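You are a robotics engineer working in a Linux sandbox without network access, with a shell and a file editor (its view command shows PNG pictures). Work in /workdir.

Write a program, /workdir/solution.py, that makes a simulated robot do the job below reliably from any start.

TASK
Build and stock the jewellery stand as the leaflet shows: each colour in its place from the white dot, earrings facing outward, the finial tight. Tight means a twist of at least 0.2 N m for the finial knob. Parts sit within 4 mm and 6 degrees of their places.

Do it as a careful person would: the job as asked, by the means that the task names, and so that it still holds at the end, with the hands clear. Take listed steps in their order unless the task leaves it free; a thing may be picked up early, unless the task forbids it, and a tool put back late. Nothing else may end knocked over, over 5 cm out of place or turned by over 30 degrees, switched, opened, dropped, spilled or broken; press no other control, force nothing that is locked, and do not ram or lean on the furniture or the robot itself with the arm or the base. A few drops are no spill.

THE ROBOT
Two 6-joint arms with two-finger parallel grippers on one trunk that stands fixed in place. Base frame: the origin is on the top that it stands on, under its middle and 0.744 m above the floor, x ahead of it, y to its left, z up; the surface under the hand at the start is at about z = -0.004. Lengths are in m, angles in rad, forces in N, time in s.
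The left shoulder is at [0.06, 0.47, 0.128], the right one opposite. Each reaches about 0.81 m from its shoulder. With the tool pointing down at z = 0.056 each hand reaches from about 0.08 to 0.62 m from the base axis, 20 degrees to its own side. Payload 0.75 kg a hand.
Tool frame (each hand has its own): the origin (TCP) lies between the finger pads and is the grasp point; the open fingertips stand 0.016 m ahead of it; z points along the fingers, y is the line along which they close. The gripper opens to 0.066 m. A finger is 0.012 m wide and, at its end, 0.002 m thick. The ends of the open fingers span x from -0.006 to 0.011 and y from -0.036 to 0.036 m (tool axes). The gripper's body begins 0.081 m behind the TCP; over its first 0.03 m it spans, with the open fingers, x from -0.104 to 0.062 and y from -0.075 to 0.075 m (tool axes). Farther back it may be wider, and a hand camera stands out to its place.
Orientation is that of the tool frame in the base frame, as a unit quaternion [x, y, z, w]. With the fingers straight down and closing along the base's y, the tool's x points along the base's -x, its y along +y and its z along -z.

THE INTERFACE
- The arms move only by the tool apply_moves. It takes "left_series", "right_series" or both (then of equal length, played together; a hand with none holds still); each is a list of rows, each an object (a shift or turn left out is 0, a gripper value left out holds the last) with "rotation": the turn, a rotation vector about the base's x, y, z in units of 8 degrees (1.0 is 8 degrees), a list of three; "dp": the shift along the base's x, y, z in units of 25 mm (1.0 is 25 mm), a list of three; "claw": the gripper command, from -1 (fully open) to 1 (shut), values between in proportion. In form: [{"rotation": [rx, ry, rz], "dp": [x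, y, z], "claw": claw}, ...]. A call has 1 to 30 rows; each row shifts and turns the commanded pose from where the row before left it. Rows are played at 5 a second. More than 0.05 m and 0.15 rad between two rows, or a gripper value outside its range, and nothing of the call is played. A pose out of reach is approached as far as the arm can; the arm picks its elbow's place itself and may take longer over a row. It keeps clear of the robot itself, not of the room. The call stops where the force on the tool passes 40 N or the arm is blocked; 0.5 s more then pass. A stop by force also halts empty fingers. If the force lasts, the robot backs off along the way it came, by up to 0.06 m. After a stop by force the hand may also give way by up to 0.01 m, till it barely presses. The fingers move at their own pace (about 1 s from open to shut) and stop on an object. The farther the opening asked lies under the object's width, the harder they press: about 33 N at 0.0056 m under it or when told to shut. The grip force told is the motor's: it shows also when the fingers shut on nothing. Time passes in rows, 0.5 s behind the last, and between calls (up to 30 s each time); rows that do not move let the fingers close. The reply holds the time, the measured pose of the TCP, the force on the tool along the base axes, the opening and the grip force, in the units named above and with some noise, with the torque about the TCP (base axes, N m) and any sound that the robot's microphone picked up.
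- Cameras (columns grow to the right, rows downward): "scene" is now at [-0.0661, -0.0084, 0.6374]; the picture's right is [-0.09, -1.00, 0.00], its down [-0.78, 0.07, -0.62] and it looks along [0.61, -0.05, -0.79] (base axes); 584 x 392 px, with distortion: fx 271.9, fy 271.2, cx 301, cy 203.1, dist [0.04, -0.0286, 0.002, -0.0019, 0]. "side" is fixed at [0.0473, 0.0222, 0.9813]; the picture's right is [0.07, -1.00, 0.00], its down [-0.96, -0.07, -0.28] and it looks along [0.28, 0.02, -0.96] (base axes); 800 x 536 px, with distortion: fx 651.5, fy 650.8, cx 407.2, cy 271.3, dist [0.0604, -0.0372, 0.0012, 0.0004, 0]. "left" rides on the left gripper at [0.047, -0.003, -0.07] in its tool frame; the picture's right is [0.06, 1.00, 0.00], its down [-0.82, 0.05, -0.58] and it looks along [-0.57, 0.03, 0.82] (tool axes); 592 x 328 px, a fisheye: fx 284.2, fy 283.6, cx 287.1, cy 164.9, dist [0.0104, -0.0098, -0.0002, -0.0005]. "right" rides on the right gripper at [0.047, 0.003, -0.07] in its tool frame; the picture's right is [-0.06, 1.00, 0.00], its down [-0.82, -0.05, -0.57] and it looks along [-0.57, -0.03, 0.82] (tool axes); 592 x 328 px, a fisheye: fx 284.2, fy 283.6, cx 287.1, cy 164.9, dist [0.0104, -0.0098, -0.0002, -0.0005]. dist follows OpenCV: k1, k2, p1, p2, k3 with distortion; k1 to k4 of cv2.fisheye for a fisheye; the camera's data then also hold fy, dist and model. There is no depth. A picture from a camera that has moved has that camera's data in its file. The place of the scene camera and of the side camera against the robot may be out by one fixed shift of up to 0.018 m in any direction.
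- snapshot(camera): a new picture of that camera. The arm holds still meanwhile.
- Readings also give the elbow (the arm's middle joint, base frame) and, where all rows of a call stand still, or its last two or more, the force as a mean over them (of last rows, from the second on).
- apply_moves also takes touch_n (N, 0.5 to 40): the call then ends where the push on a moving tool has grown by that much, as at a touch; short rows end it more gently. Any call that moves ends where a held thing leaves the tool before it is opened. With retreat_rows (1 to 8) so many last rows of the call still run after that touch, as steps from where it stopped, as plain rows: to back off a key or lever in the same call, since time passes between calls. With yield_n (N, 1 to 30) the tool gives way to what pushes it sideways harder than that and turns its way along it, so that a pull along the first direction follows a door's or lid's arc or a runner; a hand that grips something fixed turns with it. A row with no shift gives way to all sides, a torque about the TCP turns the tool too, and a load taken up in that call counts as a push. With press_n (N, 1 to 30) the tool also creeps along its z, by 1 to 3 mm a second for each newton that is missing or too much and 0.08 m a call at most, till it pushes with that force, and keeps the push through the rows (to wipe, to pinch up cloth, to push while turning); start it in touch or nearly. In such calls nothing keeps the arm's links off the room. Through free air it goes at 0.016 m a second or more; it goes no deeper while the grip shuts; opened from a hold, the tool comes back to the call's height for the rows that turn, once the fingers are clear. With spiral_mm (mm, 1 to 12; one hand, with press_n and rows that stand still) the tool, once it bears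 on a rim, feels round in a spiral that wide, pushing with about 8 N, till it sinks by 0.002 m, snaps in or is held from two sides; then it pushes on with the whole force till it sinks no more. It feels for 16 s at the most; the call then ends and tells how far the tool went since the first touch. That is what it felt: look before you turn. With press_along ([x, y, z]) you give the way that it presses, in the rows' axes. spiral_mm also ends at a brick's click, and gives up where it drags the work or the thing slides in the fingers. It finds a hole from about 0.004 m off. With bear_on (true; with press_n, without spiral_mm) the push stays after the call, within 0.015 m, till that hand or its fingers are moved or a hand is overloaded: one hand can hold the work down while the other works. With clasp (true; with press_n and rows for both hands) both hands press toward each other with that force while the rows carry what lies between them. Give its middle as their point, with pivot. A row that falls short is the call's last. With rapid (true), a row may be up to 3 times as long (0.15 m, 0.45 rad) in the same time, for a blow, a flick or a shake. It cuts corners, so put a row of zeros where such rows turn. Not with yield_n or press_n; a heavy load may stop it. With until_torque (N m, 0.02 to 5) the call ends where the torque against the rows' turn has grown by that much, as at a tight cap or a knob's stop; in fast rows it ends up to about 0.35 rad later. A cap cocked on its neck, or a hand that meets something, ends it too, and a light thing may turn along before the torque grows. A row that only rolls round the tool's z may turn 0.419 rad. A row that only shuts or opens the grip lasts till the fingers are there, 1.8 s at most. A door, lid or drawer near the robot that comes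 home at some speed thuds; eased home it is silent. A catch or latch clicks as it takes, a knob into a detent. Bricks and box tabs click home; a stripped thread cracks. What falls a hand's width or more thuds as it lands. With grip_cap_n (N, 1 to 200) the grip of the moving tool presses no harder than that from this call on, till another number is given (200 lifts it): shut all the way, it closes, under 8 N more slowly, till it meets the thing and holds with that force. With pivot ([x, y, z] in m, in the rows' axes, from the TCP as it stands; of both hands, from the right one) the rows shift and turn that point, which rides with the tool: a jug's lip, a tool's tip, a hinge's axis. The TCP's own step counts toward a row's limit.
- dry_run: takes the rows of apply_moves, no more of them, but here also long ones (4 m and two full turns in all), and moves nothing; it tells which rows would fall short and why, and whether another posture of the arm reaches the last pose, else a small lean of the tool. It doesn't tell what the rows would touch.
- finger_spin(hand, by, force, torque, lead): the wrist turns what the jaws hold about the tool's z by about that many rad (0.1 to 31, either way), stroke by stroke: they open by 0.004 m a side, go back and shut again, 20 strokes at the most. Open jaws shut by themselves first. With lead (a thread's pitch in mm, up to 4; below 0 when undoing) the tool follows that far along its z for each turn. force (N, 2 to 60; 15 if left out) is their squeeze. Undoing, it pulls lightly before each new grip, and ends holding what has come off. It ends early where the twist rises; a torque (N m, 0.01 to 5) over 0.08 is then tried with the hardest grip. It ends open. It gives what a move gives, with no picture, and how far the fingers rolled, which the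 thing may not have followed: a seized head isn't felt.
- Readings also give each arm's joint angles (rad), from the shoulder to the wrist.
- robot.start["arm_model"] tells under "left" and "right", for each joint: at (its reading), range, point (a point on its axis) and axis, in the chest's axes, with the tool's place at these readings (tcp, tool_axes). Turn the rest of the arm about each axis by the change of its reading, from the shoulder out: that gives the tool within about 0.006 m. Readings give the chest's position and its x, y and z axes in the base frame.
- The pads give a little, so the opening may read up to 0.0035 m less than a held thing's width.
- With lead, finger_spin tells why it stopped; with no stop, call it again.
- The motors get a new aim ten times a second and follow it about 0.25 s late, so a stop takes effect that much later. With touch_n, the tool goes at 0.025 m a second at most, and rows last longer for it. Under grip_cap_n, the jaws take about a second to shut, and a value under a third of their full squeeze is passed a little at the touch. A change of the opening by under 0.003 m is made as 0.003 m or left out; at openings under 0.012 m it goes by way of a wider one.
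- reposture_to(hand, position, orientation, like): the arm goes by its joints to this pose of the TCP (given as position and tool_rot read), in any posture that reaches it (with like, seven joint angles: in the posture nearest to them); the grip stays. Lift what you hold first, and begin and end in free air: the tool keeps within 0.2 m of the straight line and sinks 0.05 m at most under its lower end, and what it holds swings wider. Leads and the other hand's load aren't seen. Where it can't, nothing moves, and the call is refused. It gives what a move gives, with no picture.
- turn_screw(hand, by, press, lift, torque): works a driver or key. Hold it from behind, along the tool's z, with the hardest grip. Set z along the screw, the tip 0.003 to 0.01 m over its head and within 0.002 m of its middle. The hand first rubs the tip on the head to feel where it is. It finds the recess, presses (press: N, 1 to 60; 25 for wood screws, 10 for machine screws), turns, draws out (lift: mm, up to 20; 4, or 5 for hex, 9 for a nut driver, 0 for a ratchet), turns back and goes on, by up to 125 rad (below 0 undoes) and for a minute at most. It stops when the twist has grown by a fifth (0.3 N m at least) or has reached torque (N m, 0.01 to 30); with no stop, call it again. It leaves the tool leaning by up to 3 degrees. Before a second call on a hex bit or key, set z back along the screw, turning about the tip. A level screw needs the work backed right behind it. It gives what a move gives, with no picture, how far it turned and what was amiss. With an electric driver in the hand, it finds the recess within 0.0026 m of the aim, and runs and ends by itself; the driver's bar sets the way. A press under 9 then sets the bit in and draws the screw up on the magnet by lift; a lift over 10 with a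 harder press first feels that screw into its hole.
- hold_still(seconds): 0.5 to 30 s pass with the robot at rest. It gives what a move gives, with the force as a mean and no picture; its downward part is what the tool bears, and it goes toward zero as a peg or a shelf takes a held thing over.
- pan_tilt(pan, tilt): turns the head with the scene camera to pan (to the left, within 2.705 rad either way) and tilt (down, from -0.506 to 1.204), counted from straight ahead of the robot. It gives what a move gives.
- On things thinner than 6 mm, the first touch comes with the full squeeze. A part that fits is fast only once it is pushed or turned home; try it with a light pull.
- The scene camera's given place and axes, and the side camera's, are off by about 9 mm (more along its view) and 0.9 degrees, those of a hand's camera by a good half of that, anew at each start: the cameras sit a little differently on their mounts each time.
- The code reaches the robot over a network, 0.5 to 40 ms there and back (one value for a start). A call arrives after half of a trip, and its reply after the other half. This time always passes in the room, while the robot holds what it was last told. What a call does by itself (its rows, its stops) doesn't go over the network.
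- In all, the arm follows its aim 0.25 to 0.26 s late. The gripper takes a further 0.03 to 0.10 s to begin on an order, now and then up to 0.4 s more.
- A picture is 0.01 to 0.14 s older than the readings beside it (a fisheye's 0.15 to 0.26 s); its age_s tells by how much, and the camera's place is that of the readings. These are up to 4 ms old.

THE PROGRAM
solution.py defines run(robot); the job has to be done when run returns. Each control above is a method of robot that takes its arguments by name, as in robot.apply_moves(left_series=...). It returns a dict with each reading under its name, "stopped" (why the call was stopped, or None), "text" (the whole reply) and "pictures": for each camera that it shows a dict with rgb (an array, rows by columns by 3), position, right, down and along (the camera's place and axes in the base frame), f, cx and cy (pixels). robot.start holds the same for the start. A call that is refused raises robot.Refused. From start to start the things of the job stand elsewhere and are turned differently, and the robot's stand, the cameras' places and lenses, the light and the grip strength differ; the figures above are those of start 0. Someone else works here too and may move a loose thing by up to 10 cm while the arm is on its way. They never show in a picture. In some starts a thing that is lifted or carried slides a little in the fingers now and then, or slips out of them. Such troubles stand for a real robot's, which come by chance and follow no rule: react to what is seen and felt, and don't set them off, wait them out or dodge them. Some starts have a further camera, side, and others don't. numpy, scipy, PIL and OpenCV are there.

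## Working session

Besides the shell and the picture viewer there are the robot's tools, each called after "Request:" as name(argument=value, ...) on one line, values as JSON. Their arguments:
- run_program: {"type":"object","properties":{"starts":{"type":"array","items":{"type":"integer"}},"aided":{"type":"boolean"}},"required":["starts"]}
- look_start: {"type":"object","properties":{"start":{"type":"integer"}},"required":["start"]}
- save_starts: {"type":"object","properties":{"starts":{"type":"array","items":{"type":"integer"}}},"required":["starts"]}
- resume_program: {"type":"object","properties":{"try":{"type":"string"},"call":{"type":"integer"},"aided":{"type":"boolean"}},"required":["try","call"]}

Start 0 reads:
time: 0.0
left_position: [0.2836, 0.2128, 0.3082]
left_tool_rot: [0.001, 1.0, 0.003, -0.003]
left_wrist_force: [0.1, 0.4, 0.1]
left_moment: [-0.02, 0.01, 0.01]
left_opening: 0.0659
left_gripper_force: 0.1
left_joint angles: [0.855, -0.023, 0.0, 1.326, 0.0, 1.845, 0.853]
left_elbow: [0.095, 0.4299, 0.429]
right_position: [0.3516, -0.0446, 0.2107]
right_tool_rot: [0.0, 1.0, -0.006, -0.004]
right_wrist_force: [-0.9, -0.5, -1.0]
right_moment: [0.01, -0.01, 0.0]
right_opening: 0.0659
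right_gripper_force: 0.1
right_joint angles: [0.97, 0.654, 0.0, 0.644, 0.0, 1.859, 0.969]
right_elbow: [0.1902, -0.2801, 0.33]
chest position: [-0.0, -0.0001, 0.1279]
chest axes: [[1.0, 0.0, 0.0], [0.0, 1.0, 0.0], [0.0, 0.0, 1.0]]
head pan, tilt: [-0.089, 0.906]
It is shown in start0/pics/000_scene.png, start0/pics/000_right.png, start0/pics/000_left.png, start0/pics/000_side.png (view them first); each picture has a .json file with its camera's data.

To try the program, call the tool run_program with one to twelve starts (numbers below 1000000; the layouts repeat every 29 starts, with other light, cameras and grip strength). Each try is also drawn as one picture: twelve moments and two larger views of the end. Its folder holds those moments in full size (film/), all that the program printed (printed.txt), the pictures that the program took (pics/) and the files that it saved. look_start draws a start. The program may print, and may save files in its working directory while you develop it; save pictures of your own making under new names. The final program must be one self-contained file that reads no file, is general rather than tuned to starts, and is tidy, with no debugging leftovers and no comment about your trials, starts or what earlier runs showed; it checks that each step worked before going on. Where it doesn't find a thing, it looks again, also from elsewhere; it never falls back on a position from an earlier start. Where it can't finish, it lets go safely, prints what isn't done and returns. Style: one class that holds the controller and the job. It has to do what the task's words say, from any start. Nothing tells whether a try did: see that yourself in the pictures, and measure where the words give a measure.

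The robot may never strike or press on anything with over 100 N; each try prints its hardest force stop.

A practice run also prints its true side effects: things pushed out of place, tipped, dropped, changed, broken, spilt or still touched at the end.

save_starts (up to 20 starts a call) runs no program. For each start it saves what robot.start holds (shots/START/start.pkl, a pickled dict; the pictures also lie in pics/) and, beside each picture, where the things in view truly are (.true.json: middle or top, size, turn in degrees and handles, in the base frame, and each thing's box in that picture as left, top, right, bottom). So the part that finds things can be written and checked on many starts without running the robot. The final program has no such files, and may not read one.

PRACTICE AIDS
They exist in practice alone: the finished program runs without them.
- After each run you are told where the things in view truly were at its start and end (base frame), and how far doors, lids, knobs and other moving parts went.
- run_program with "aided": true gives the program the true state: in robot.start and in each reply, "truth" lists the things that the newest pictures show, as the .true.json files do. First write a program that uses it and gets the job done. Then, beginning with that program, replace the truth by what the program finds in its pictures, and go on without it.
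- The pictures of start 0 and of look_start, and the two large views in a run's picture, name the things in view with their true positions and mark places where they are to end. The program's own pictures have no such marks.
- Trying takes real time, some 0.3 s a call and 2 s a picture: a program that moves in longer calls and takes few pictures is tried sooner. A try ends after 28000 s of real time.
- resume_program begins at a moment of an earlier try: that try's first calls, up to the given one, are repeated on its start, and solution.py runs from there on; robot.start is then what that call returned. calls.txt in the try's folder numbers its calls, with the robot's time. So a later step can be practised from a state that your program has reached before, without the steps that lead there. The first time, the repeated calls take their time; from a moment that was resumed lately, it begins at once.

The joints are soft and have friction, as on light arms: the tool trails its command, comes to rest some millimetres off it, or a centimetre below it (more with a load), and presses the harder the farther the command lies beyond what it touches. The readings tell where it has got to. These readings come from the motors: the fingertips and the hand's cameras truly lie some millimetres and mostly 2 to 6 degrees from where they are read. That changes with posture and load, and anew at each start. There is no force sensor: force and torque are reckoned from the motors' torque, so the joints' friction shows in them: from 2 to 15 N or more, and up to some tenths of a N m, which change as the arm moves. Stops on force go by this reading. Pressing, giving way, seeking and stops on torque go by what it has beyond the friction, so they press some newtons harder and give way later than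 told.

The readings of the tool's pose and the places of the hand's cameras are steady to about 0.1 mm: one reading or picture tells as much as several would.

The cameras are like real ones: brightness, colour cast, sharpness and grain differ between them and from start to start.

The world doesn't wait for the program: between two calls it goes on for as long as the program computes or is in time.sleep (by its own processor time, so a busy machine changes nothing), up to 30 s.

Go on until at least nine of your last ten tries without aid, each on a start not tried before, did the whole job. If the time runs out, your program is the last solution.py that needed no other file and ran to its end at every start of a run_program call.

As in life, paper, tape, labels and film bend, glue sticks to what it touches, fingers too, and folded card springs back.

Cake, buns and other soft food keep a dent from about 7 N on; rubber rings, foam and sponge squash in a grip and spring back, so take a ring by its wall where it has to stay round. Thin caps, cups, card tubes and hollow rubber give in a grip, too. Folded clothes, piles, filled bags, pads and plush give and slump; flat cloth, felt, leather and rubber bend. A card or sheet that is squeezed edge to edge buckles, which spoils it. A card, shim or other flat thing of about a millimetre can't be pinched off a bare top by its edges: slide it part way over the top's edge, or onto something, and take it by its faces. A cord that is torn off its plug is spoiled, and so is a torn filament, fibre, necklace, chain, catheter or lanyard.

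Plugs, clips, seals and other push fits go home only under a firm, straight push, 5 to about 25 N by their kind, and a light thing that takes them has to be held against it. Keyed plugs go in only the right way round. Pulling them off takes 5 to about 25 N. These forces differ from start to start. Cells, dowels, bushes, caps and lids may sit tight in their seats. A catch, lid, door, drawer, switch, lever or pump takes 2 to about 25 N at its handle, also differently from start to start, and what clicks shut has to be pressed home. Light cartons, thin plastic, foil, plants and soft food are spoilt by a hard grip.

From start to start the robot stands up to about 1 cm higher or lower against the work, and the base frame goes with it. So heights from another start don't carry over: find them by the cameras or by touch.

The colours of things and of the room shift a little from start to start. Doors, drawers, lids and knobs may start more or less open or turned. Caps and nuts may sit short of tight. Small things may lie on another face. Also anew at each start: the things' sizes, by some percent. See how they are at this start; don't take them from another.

```bash
cd /workdir; ls -laR . | head -50; cat start0/pics/*.json; nproc; free -g; python3 -c "import cv2, numpy, scipy; print(cv2.__version__, numpy.__version__, scipy.__version__)"
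```

```text
.:
total 16
drwxr-xr-x  4 agent agent 4096 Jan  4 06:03 .
drwxr-xr-x 22 root  root  4096 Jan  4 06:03 ..
drwxr-xr-x  2 agent agent 4096 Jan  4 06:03 pics
drwxr-xr-x  3 agent agent 4096 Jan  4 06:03 start0

./pics:
total 8
drwxr-xr-x 2 agent agent 4096 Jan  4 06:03 .
drwxr-xr-x 4 agent agent 4096 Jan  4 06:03 ..

./start0:
total 12
drwxr-xr-x 3 agent agent 4096 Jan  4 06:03 .
drwxr-xr-x 4 agent agent 4096 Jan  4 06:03 ..
drwxr-xr-x 2 agent agent 4096 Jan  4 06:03 pics

./start0/pics:
total 1576
drwxr-xr-x 2 agent agent   4096 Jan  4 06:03 .
drwxr-xr-x 3 agent agent   4096 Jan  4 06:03 ..
-rw-r--r-- 1 agent agent    276 Jan  1  1970 000_left.json
-rw-r--r-- 1 agent agent 298628 Jan  1  1970 000_left.png
-rw-r--r-- 1 agent agent    277 Jan  1  1970 000_right.json
-rw-r--r-- 1 agent agent 265784 Jan  1  1970 000_right.png
-rw-r--r-- 1 agent agent    276 Jan  1  1970 000_scene.json
-rw-r--r-- 1 agent agent 384185 Jan  1  1970 000_scene.png
-rw-r--r-- 1 agent agent    275 Jan  1  1970 000_side.json
-rw-r--r-- 1 agent agent 638659 Jan  1  1970 000_side.png
{"position": [0.2367, 0.2085, 0.3783], "right": [-0.0585, 0.9982, 0.0078], "down": [0.8201, 0.0436, 0.5706], "along": [0.5692, 0.0398, -0.8212], "f": 284.2, "cx": 287.1, "cy": 164.9, "fy": 283.6, "dist": [0.0104, -0.0098, -0.0002, -0.0005], "model": "fisheye", "age_s": 0.244}{"position": [0.305, -0.0409, 0.2818], "right": [0.0599, 0.9981, -0.0133], "down": [0.8224, -0.0419, 0.5674], "along": [0.5658, -0.045, -0.8233], "f": 284.2, "cx": 287.1, "cy": 164.9, "fy": 283.6, "dist": [0.0104, -0.0098, -0.0002, -0.0005], "model": "fisheye", "age_s": 0.213}{"position": [-0.0661, -0.0084, 0.6374], "right": [-0.0887, -0.9961, 0.0], "down": [-0.7836, 0.0698, -0.6174], "along": [0.615, -0.0547, -0.7867], "f": 271.9, "cx": 301.0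, "cy": 203.1, "fy": 271.2, "dist": [0.04, -0.0286, 0.002, -0.0019, 0], "model": "radial", "age_s": 0.092}{"position": [0.0473, 0.0222, 0.9813], "right": [0.0709, -0.9975, 0.0], "down": [-0.9563, -0.068, -0.2843], "along": [0.2836, 0.0202, -0.9587], "f": 651.5, "cx": 407.2, "cy": 271.3, "fy": 650.8, "dist": [0.0604, -0.0372, 0.0012, 0.0004, 0], "model": "radial", "age_s": 0.103}2
               total        used        free      shared  buff/cache   available
Mem:               3           0           3           0           0           3
Swap:              0           0           0
4.12.0 2.3.5 1.16.1
```

View /workdir/start0/pics/000_scene.png

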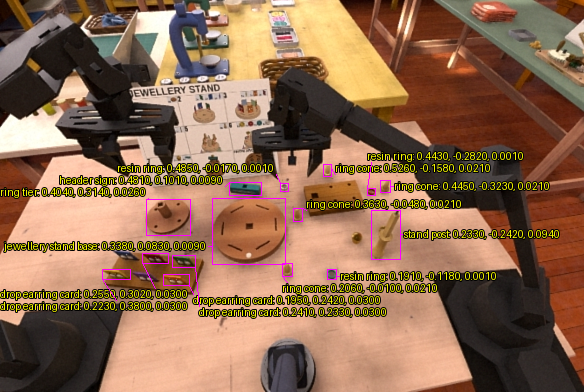

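View /workdir/start0/pics/000_side.png

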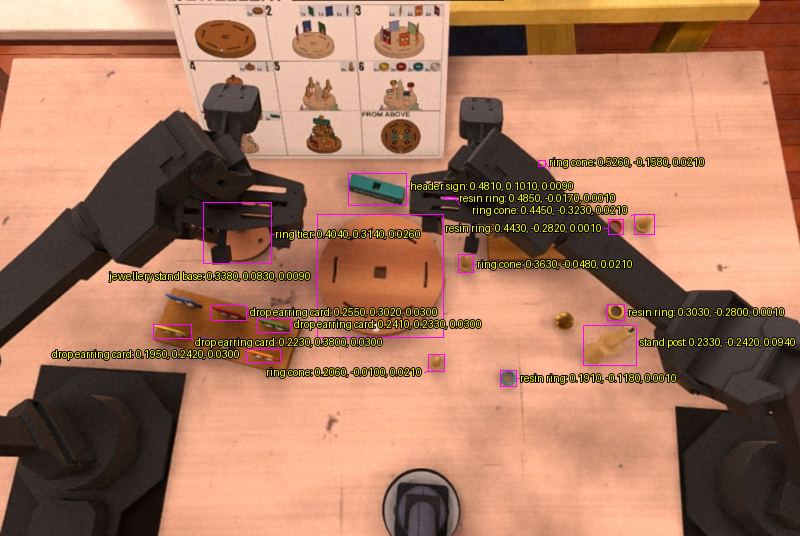

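View /workdir/start0/pics/000_right.png

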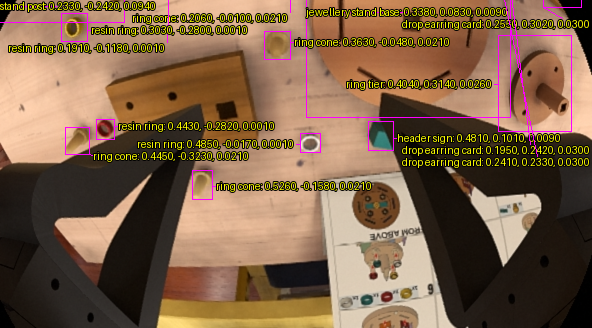

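View /workdir/start0/pics/000_left.png

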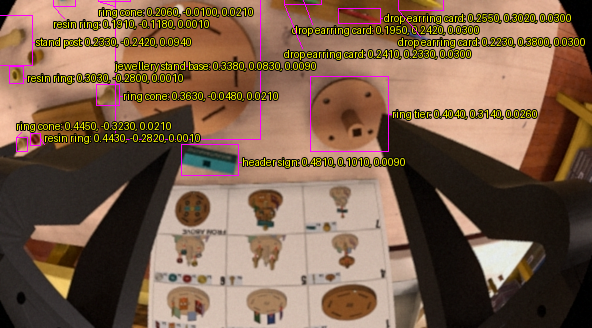

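Request:
save_starts(starts=[0,1,2,3,4,5,6,7,8,9,10,11,12,13,14,15,16,17,18,19])

```text
shots/0: start.pkl, pics/000_scene.true.json, pics/000_right.true.json, pics/000_left.true.json, pics/000_side.true.json
shots/1: start.pkl, pics/000_scene.true.json, pics/000_right.true.json, pics/000_left.true.json, pics/000_side.true.json
shots/2: start.pkl, pics/000_scene.true.json, pics/000_right.true.json, pics/000_left.true.json, pics/000_side.true.json
shots/3: start.pkl, pics/000_scene.true.json, pics/000_right.true.json, pics/000_left.true.json, pics/000_side.true.json
shots/4: start.pkl, pics/000_scene.true.json, pics/000_right.true.json, pics/000_left.true.json, pics/000_side.true.json
shots/5: start.pkl, pics/000_scene.true.json, pics/000_right.true.json, pics/000_left.true.json, pics/000_side.true.json
shots/6: start.pkl, pics/000_scene.true.json, pics/000_right.true.json, pics/000_left.true.json, pics/000_side.true.json
shots/7: start.pkl, pics/000_scene.true.json, pics/000_right.true.json, pics/000_left.true.json, pics/000_side.true.json
shots/8: start.pkl, pics/000_scene.true.json, pics/000_right.true.json, pics/000_left.true.json, pics/000_side.true.json
shots/9: start.pkl, pics/000_scene.true.json, pics/000_right.true.json, pics/000_left.true.json, pics/000_side.true.json
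shots/10: start.pkl, pics/000_scene.true.json, pics/000_right.true.json, pics/000_left.true.json, pics/000_side.true.json
shots/11: start.pkl, pics/000_scene.true.json, pics/000_right.true.json, pics/000_left.true.json, pics/000_side.true.json
shots/12: start.pkl, pics/000_scene.true.json, pics/000_right.true.json, pics/000_left.true.json, pics/000_side.true.json
shots/13: start.pkl, pics/000_scene.true.json, pics/000_right.true.json, pics/000_left.true.json, pics/000_side.true.json
shots/14: start.pkl, pics/000_scene.true.json, pics/000_right.true.json, pics/000_left.true.json, pics/000_side.true.json
shots/15: start.pkl, pics/000_scene.true.json, pics/000_right.true.json, pics/000_left.true.json, pics/000_side.true.json
shots/16: start.pkl, pics/000_scene.true.json, pics/000_right.true.json, pics/000_left.true.json, pics/000_side.true.json
shots/17: start.pkl, pics/000_scene.true.json, pics/000_right.true.json, pics/000_left.true.json, pics/000_side.true.json
shots/18: start.pkl, pics/000_scene.true.json, pics/000_right.true.json, pics/000_left.true.json, pics/000_side.true.json
shots/19: start.pkl, pics/000_scene.true.json, pics/000_right.true.json, pics/000_left.true.json, pics/000_side.true.json
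```

Request:
look_start(start=1)

```text
time: 0.0
left_position: [0.3561, 0.2202, 0.2292]
left_tool_rot: [0.0, 1.0, 0.005, -0.003]
left_wrist_force: [-0.1, 0.0, -0.5]
left_moment: [0.0, -0.03, -0.03]
left_opening: 0.066
left_gripper_force: 0.1
left_joint angles: [0.703, 0.103, 0.0, 1.44, -0.002, 1.613, 0.702]
left_elbow: [0.1288, 0.4119, 0.4198]
right_position: [0.2863, -0.048, 0.2614]
right_tool_rot: [-0.001, 1.0, -0.006, -0.003]
right_wrist_force: [-0.9, -0.4, 0.4]
right_moment: [0.02, -0.03, 0.03]
right_opening: 0.066
right_gripper_force: 0.0
right_joint angles: [1.079, 0.515, 0.0, 0.71, 0.002, 1.93, 1.077]
right_elbow: [0.1541, -0.2941, 0.3601]
chest position: [0.0001, 0.0001, 0.128]
chest axes: [[1.0, 0.0002, 0.0], [-0.0002, 1.0, 0.0], [0.0, 0.0, 1.0]]
head pan, tilt: [0.063, 0.941]
pictures: runs/002_start1/pics/000_scene.png, runs/002_start1/pics/000_right.png, runs/002_start1/pics/000_left.png, runs/002_start1/pics/000_side.png
```

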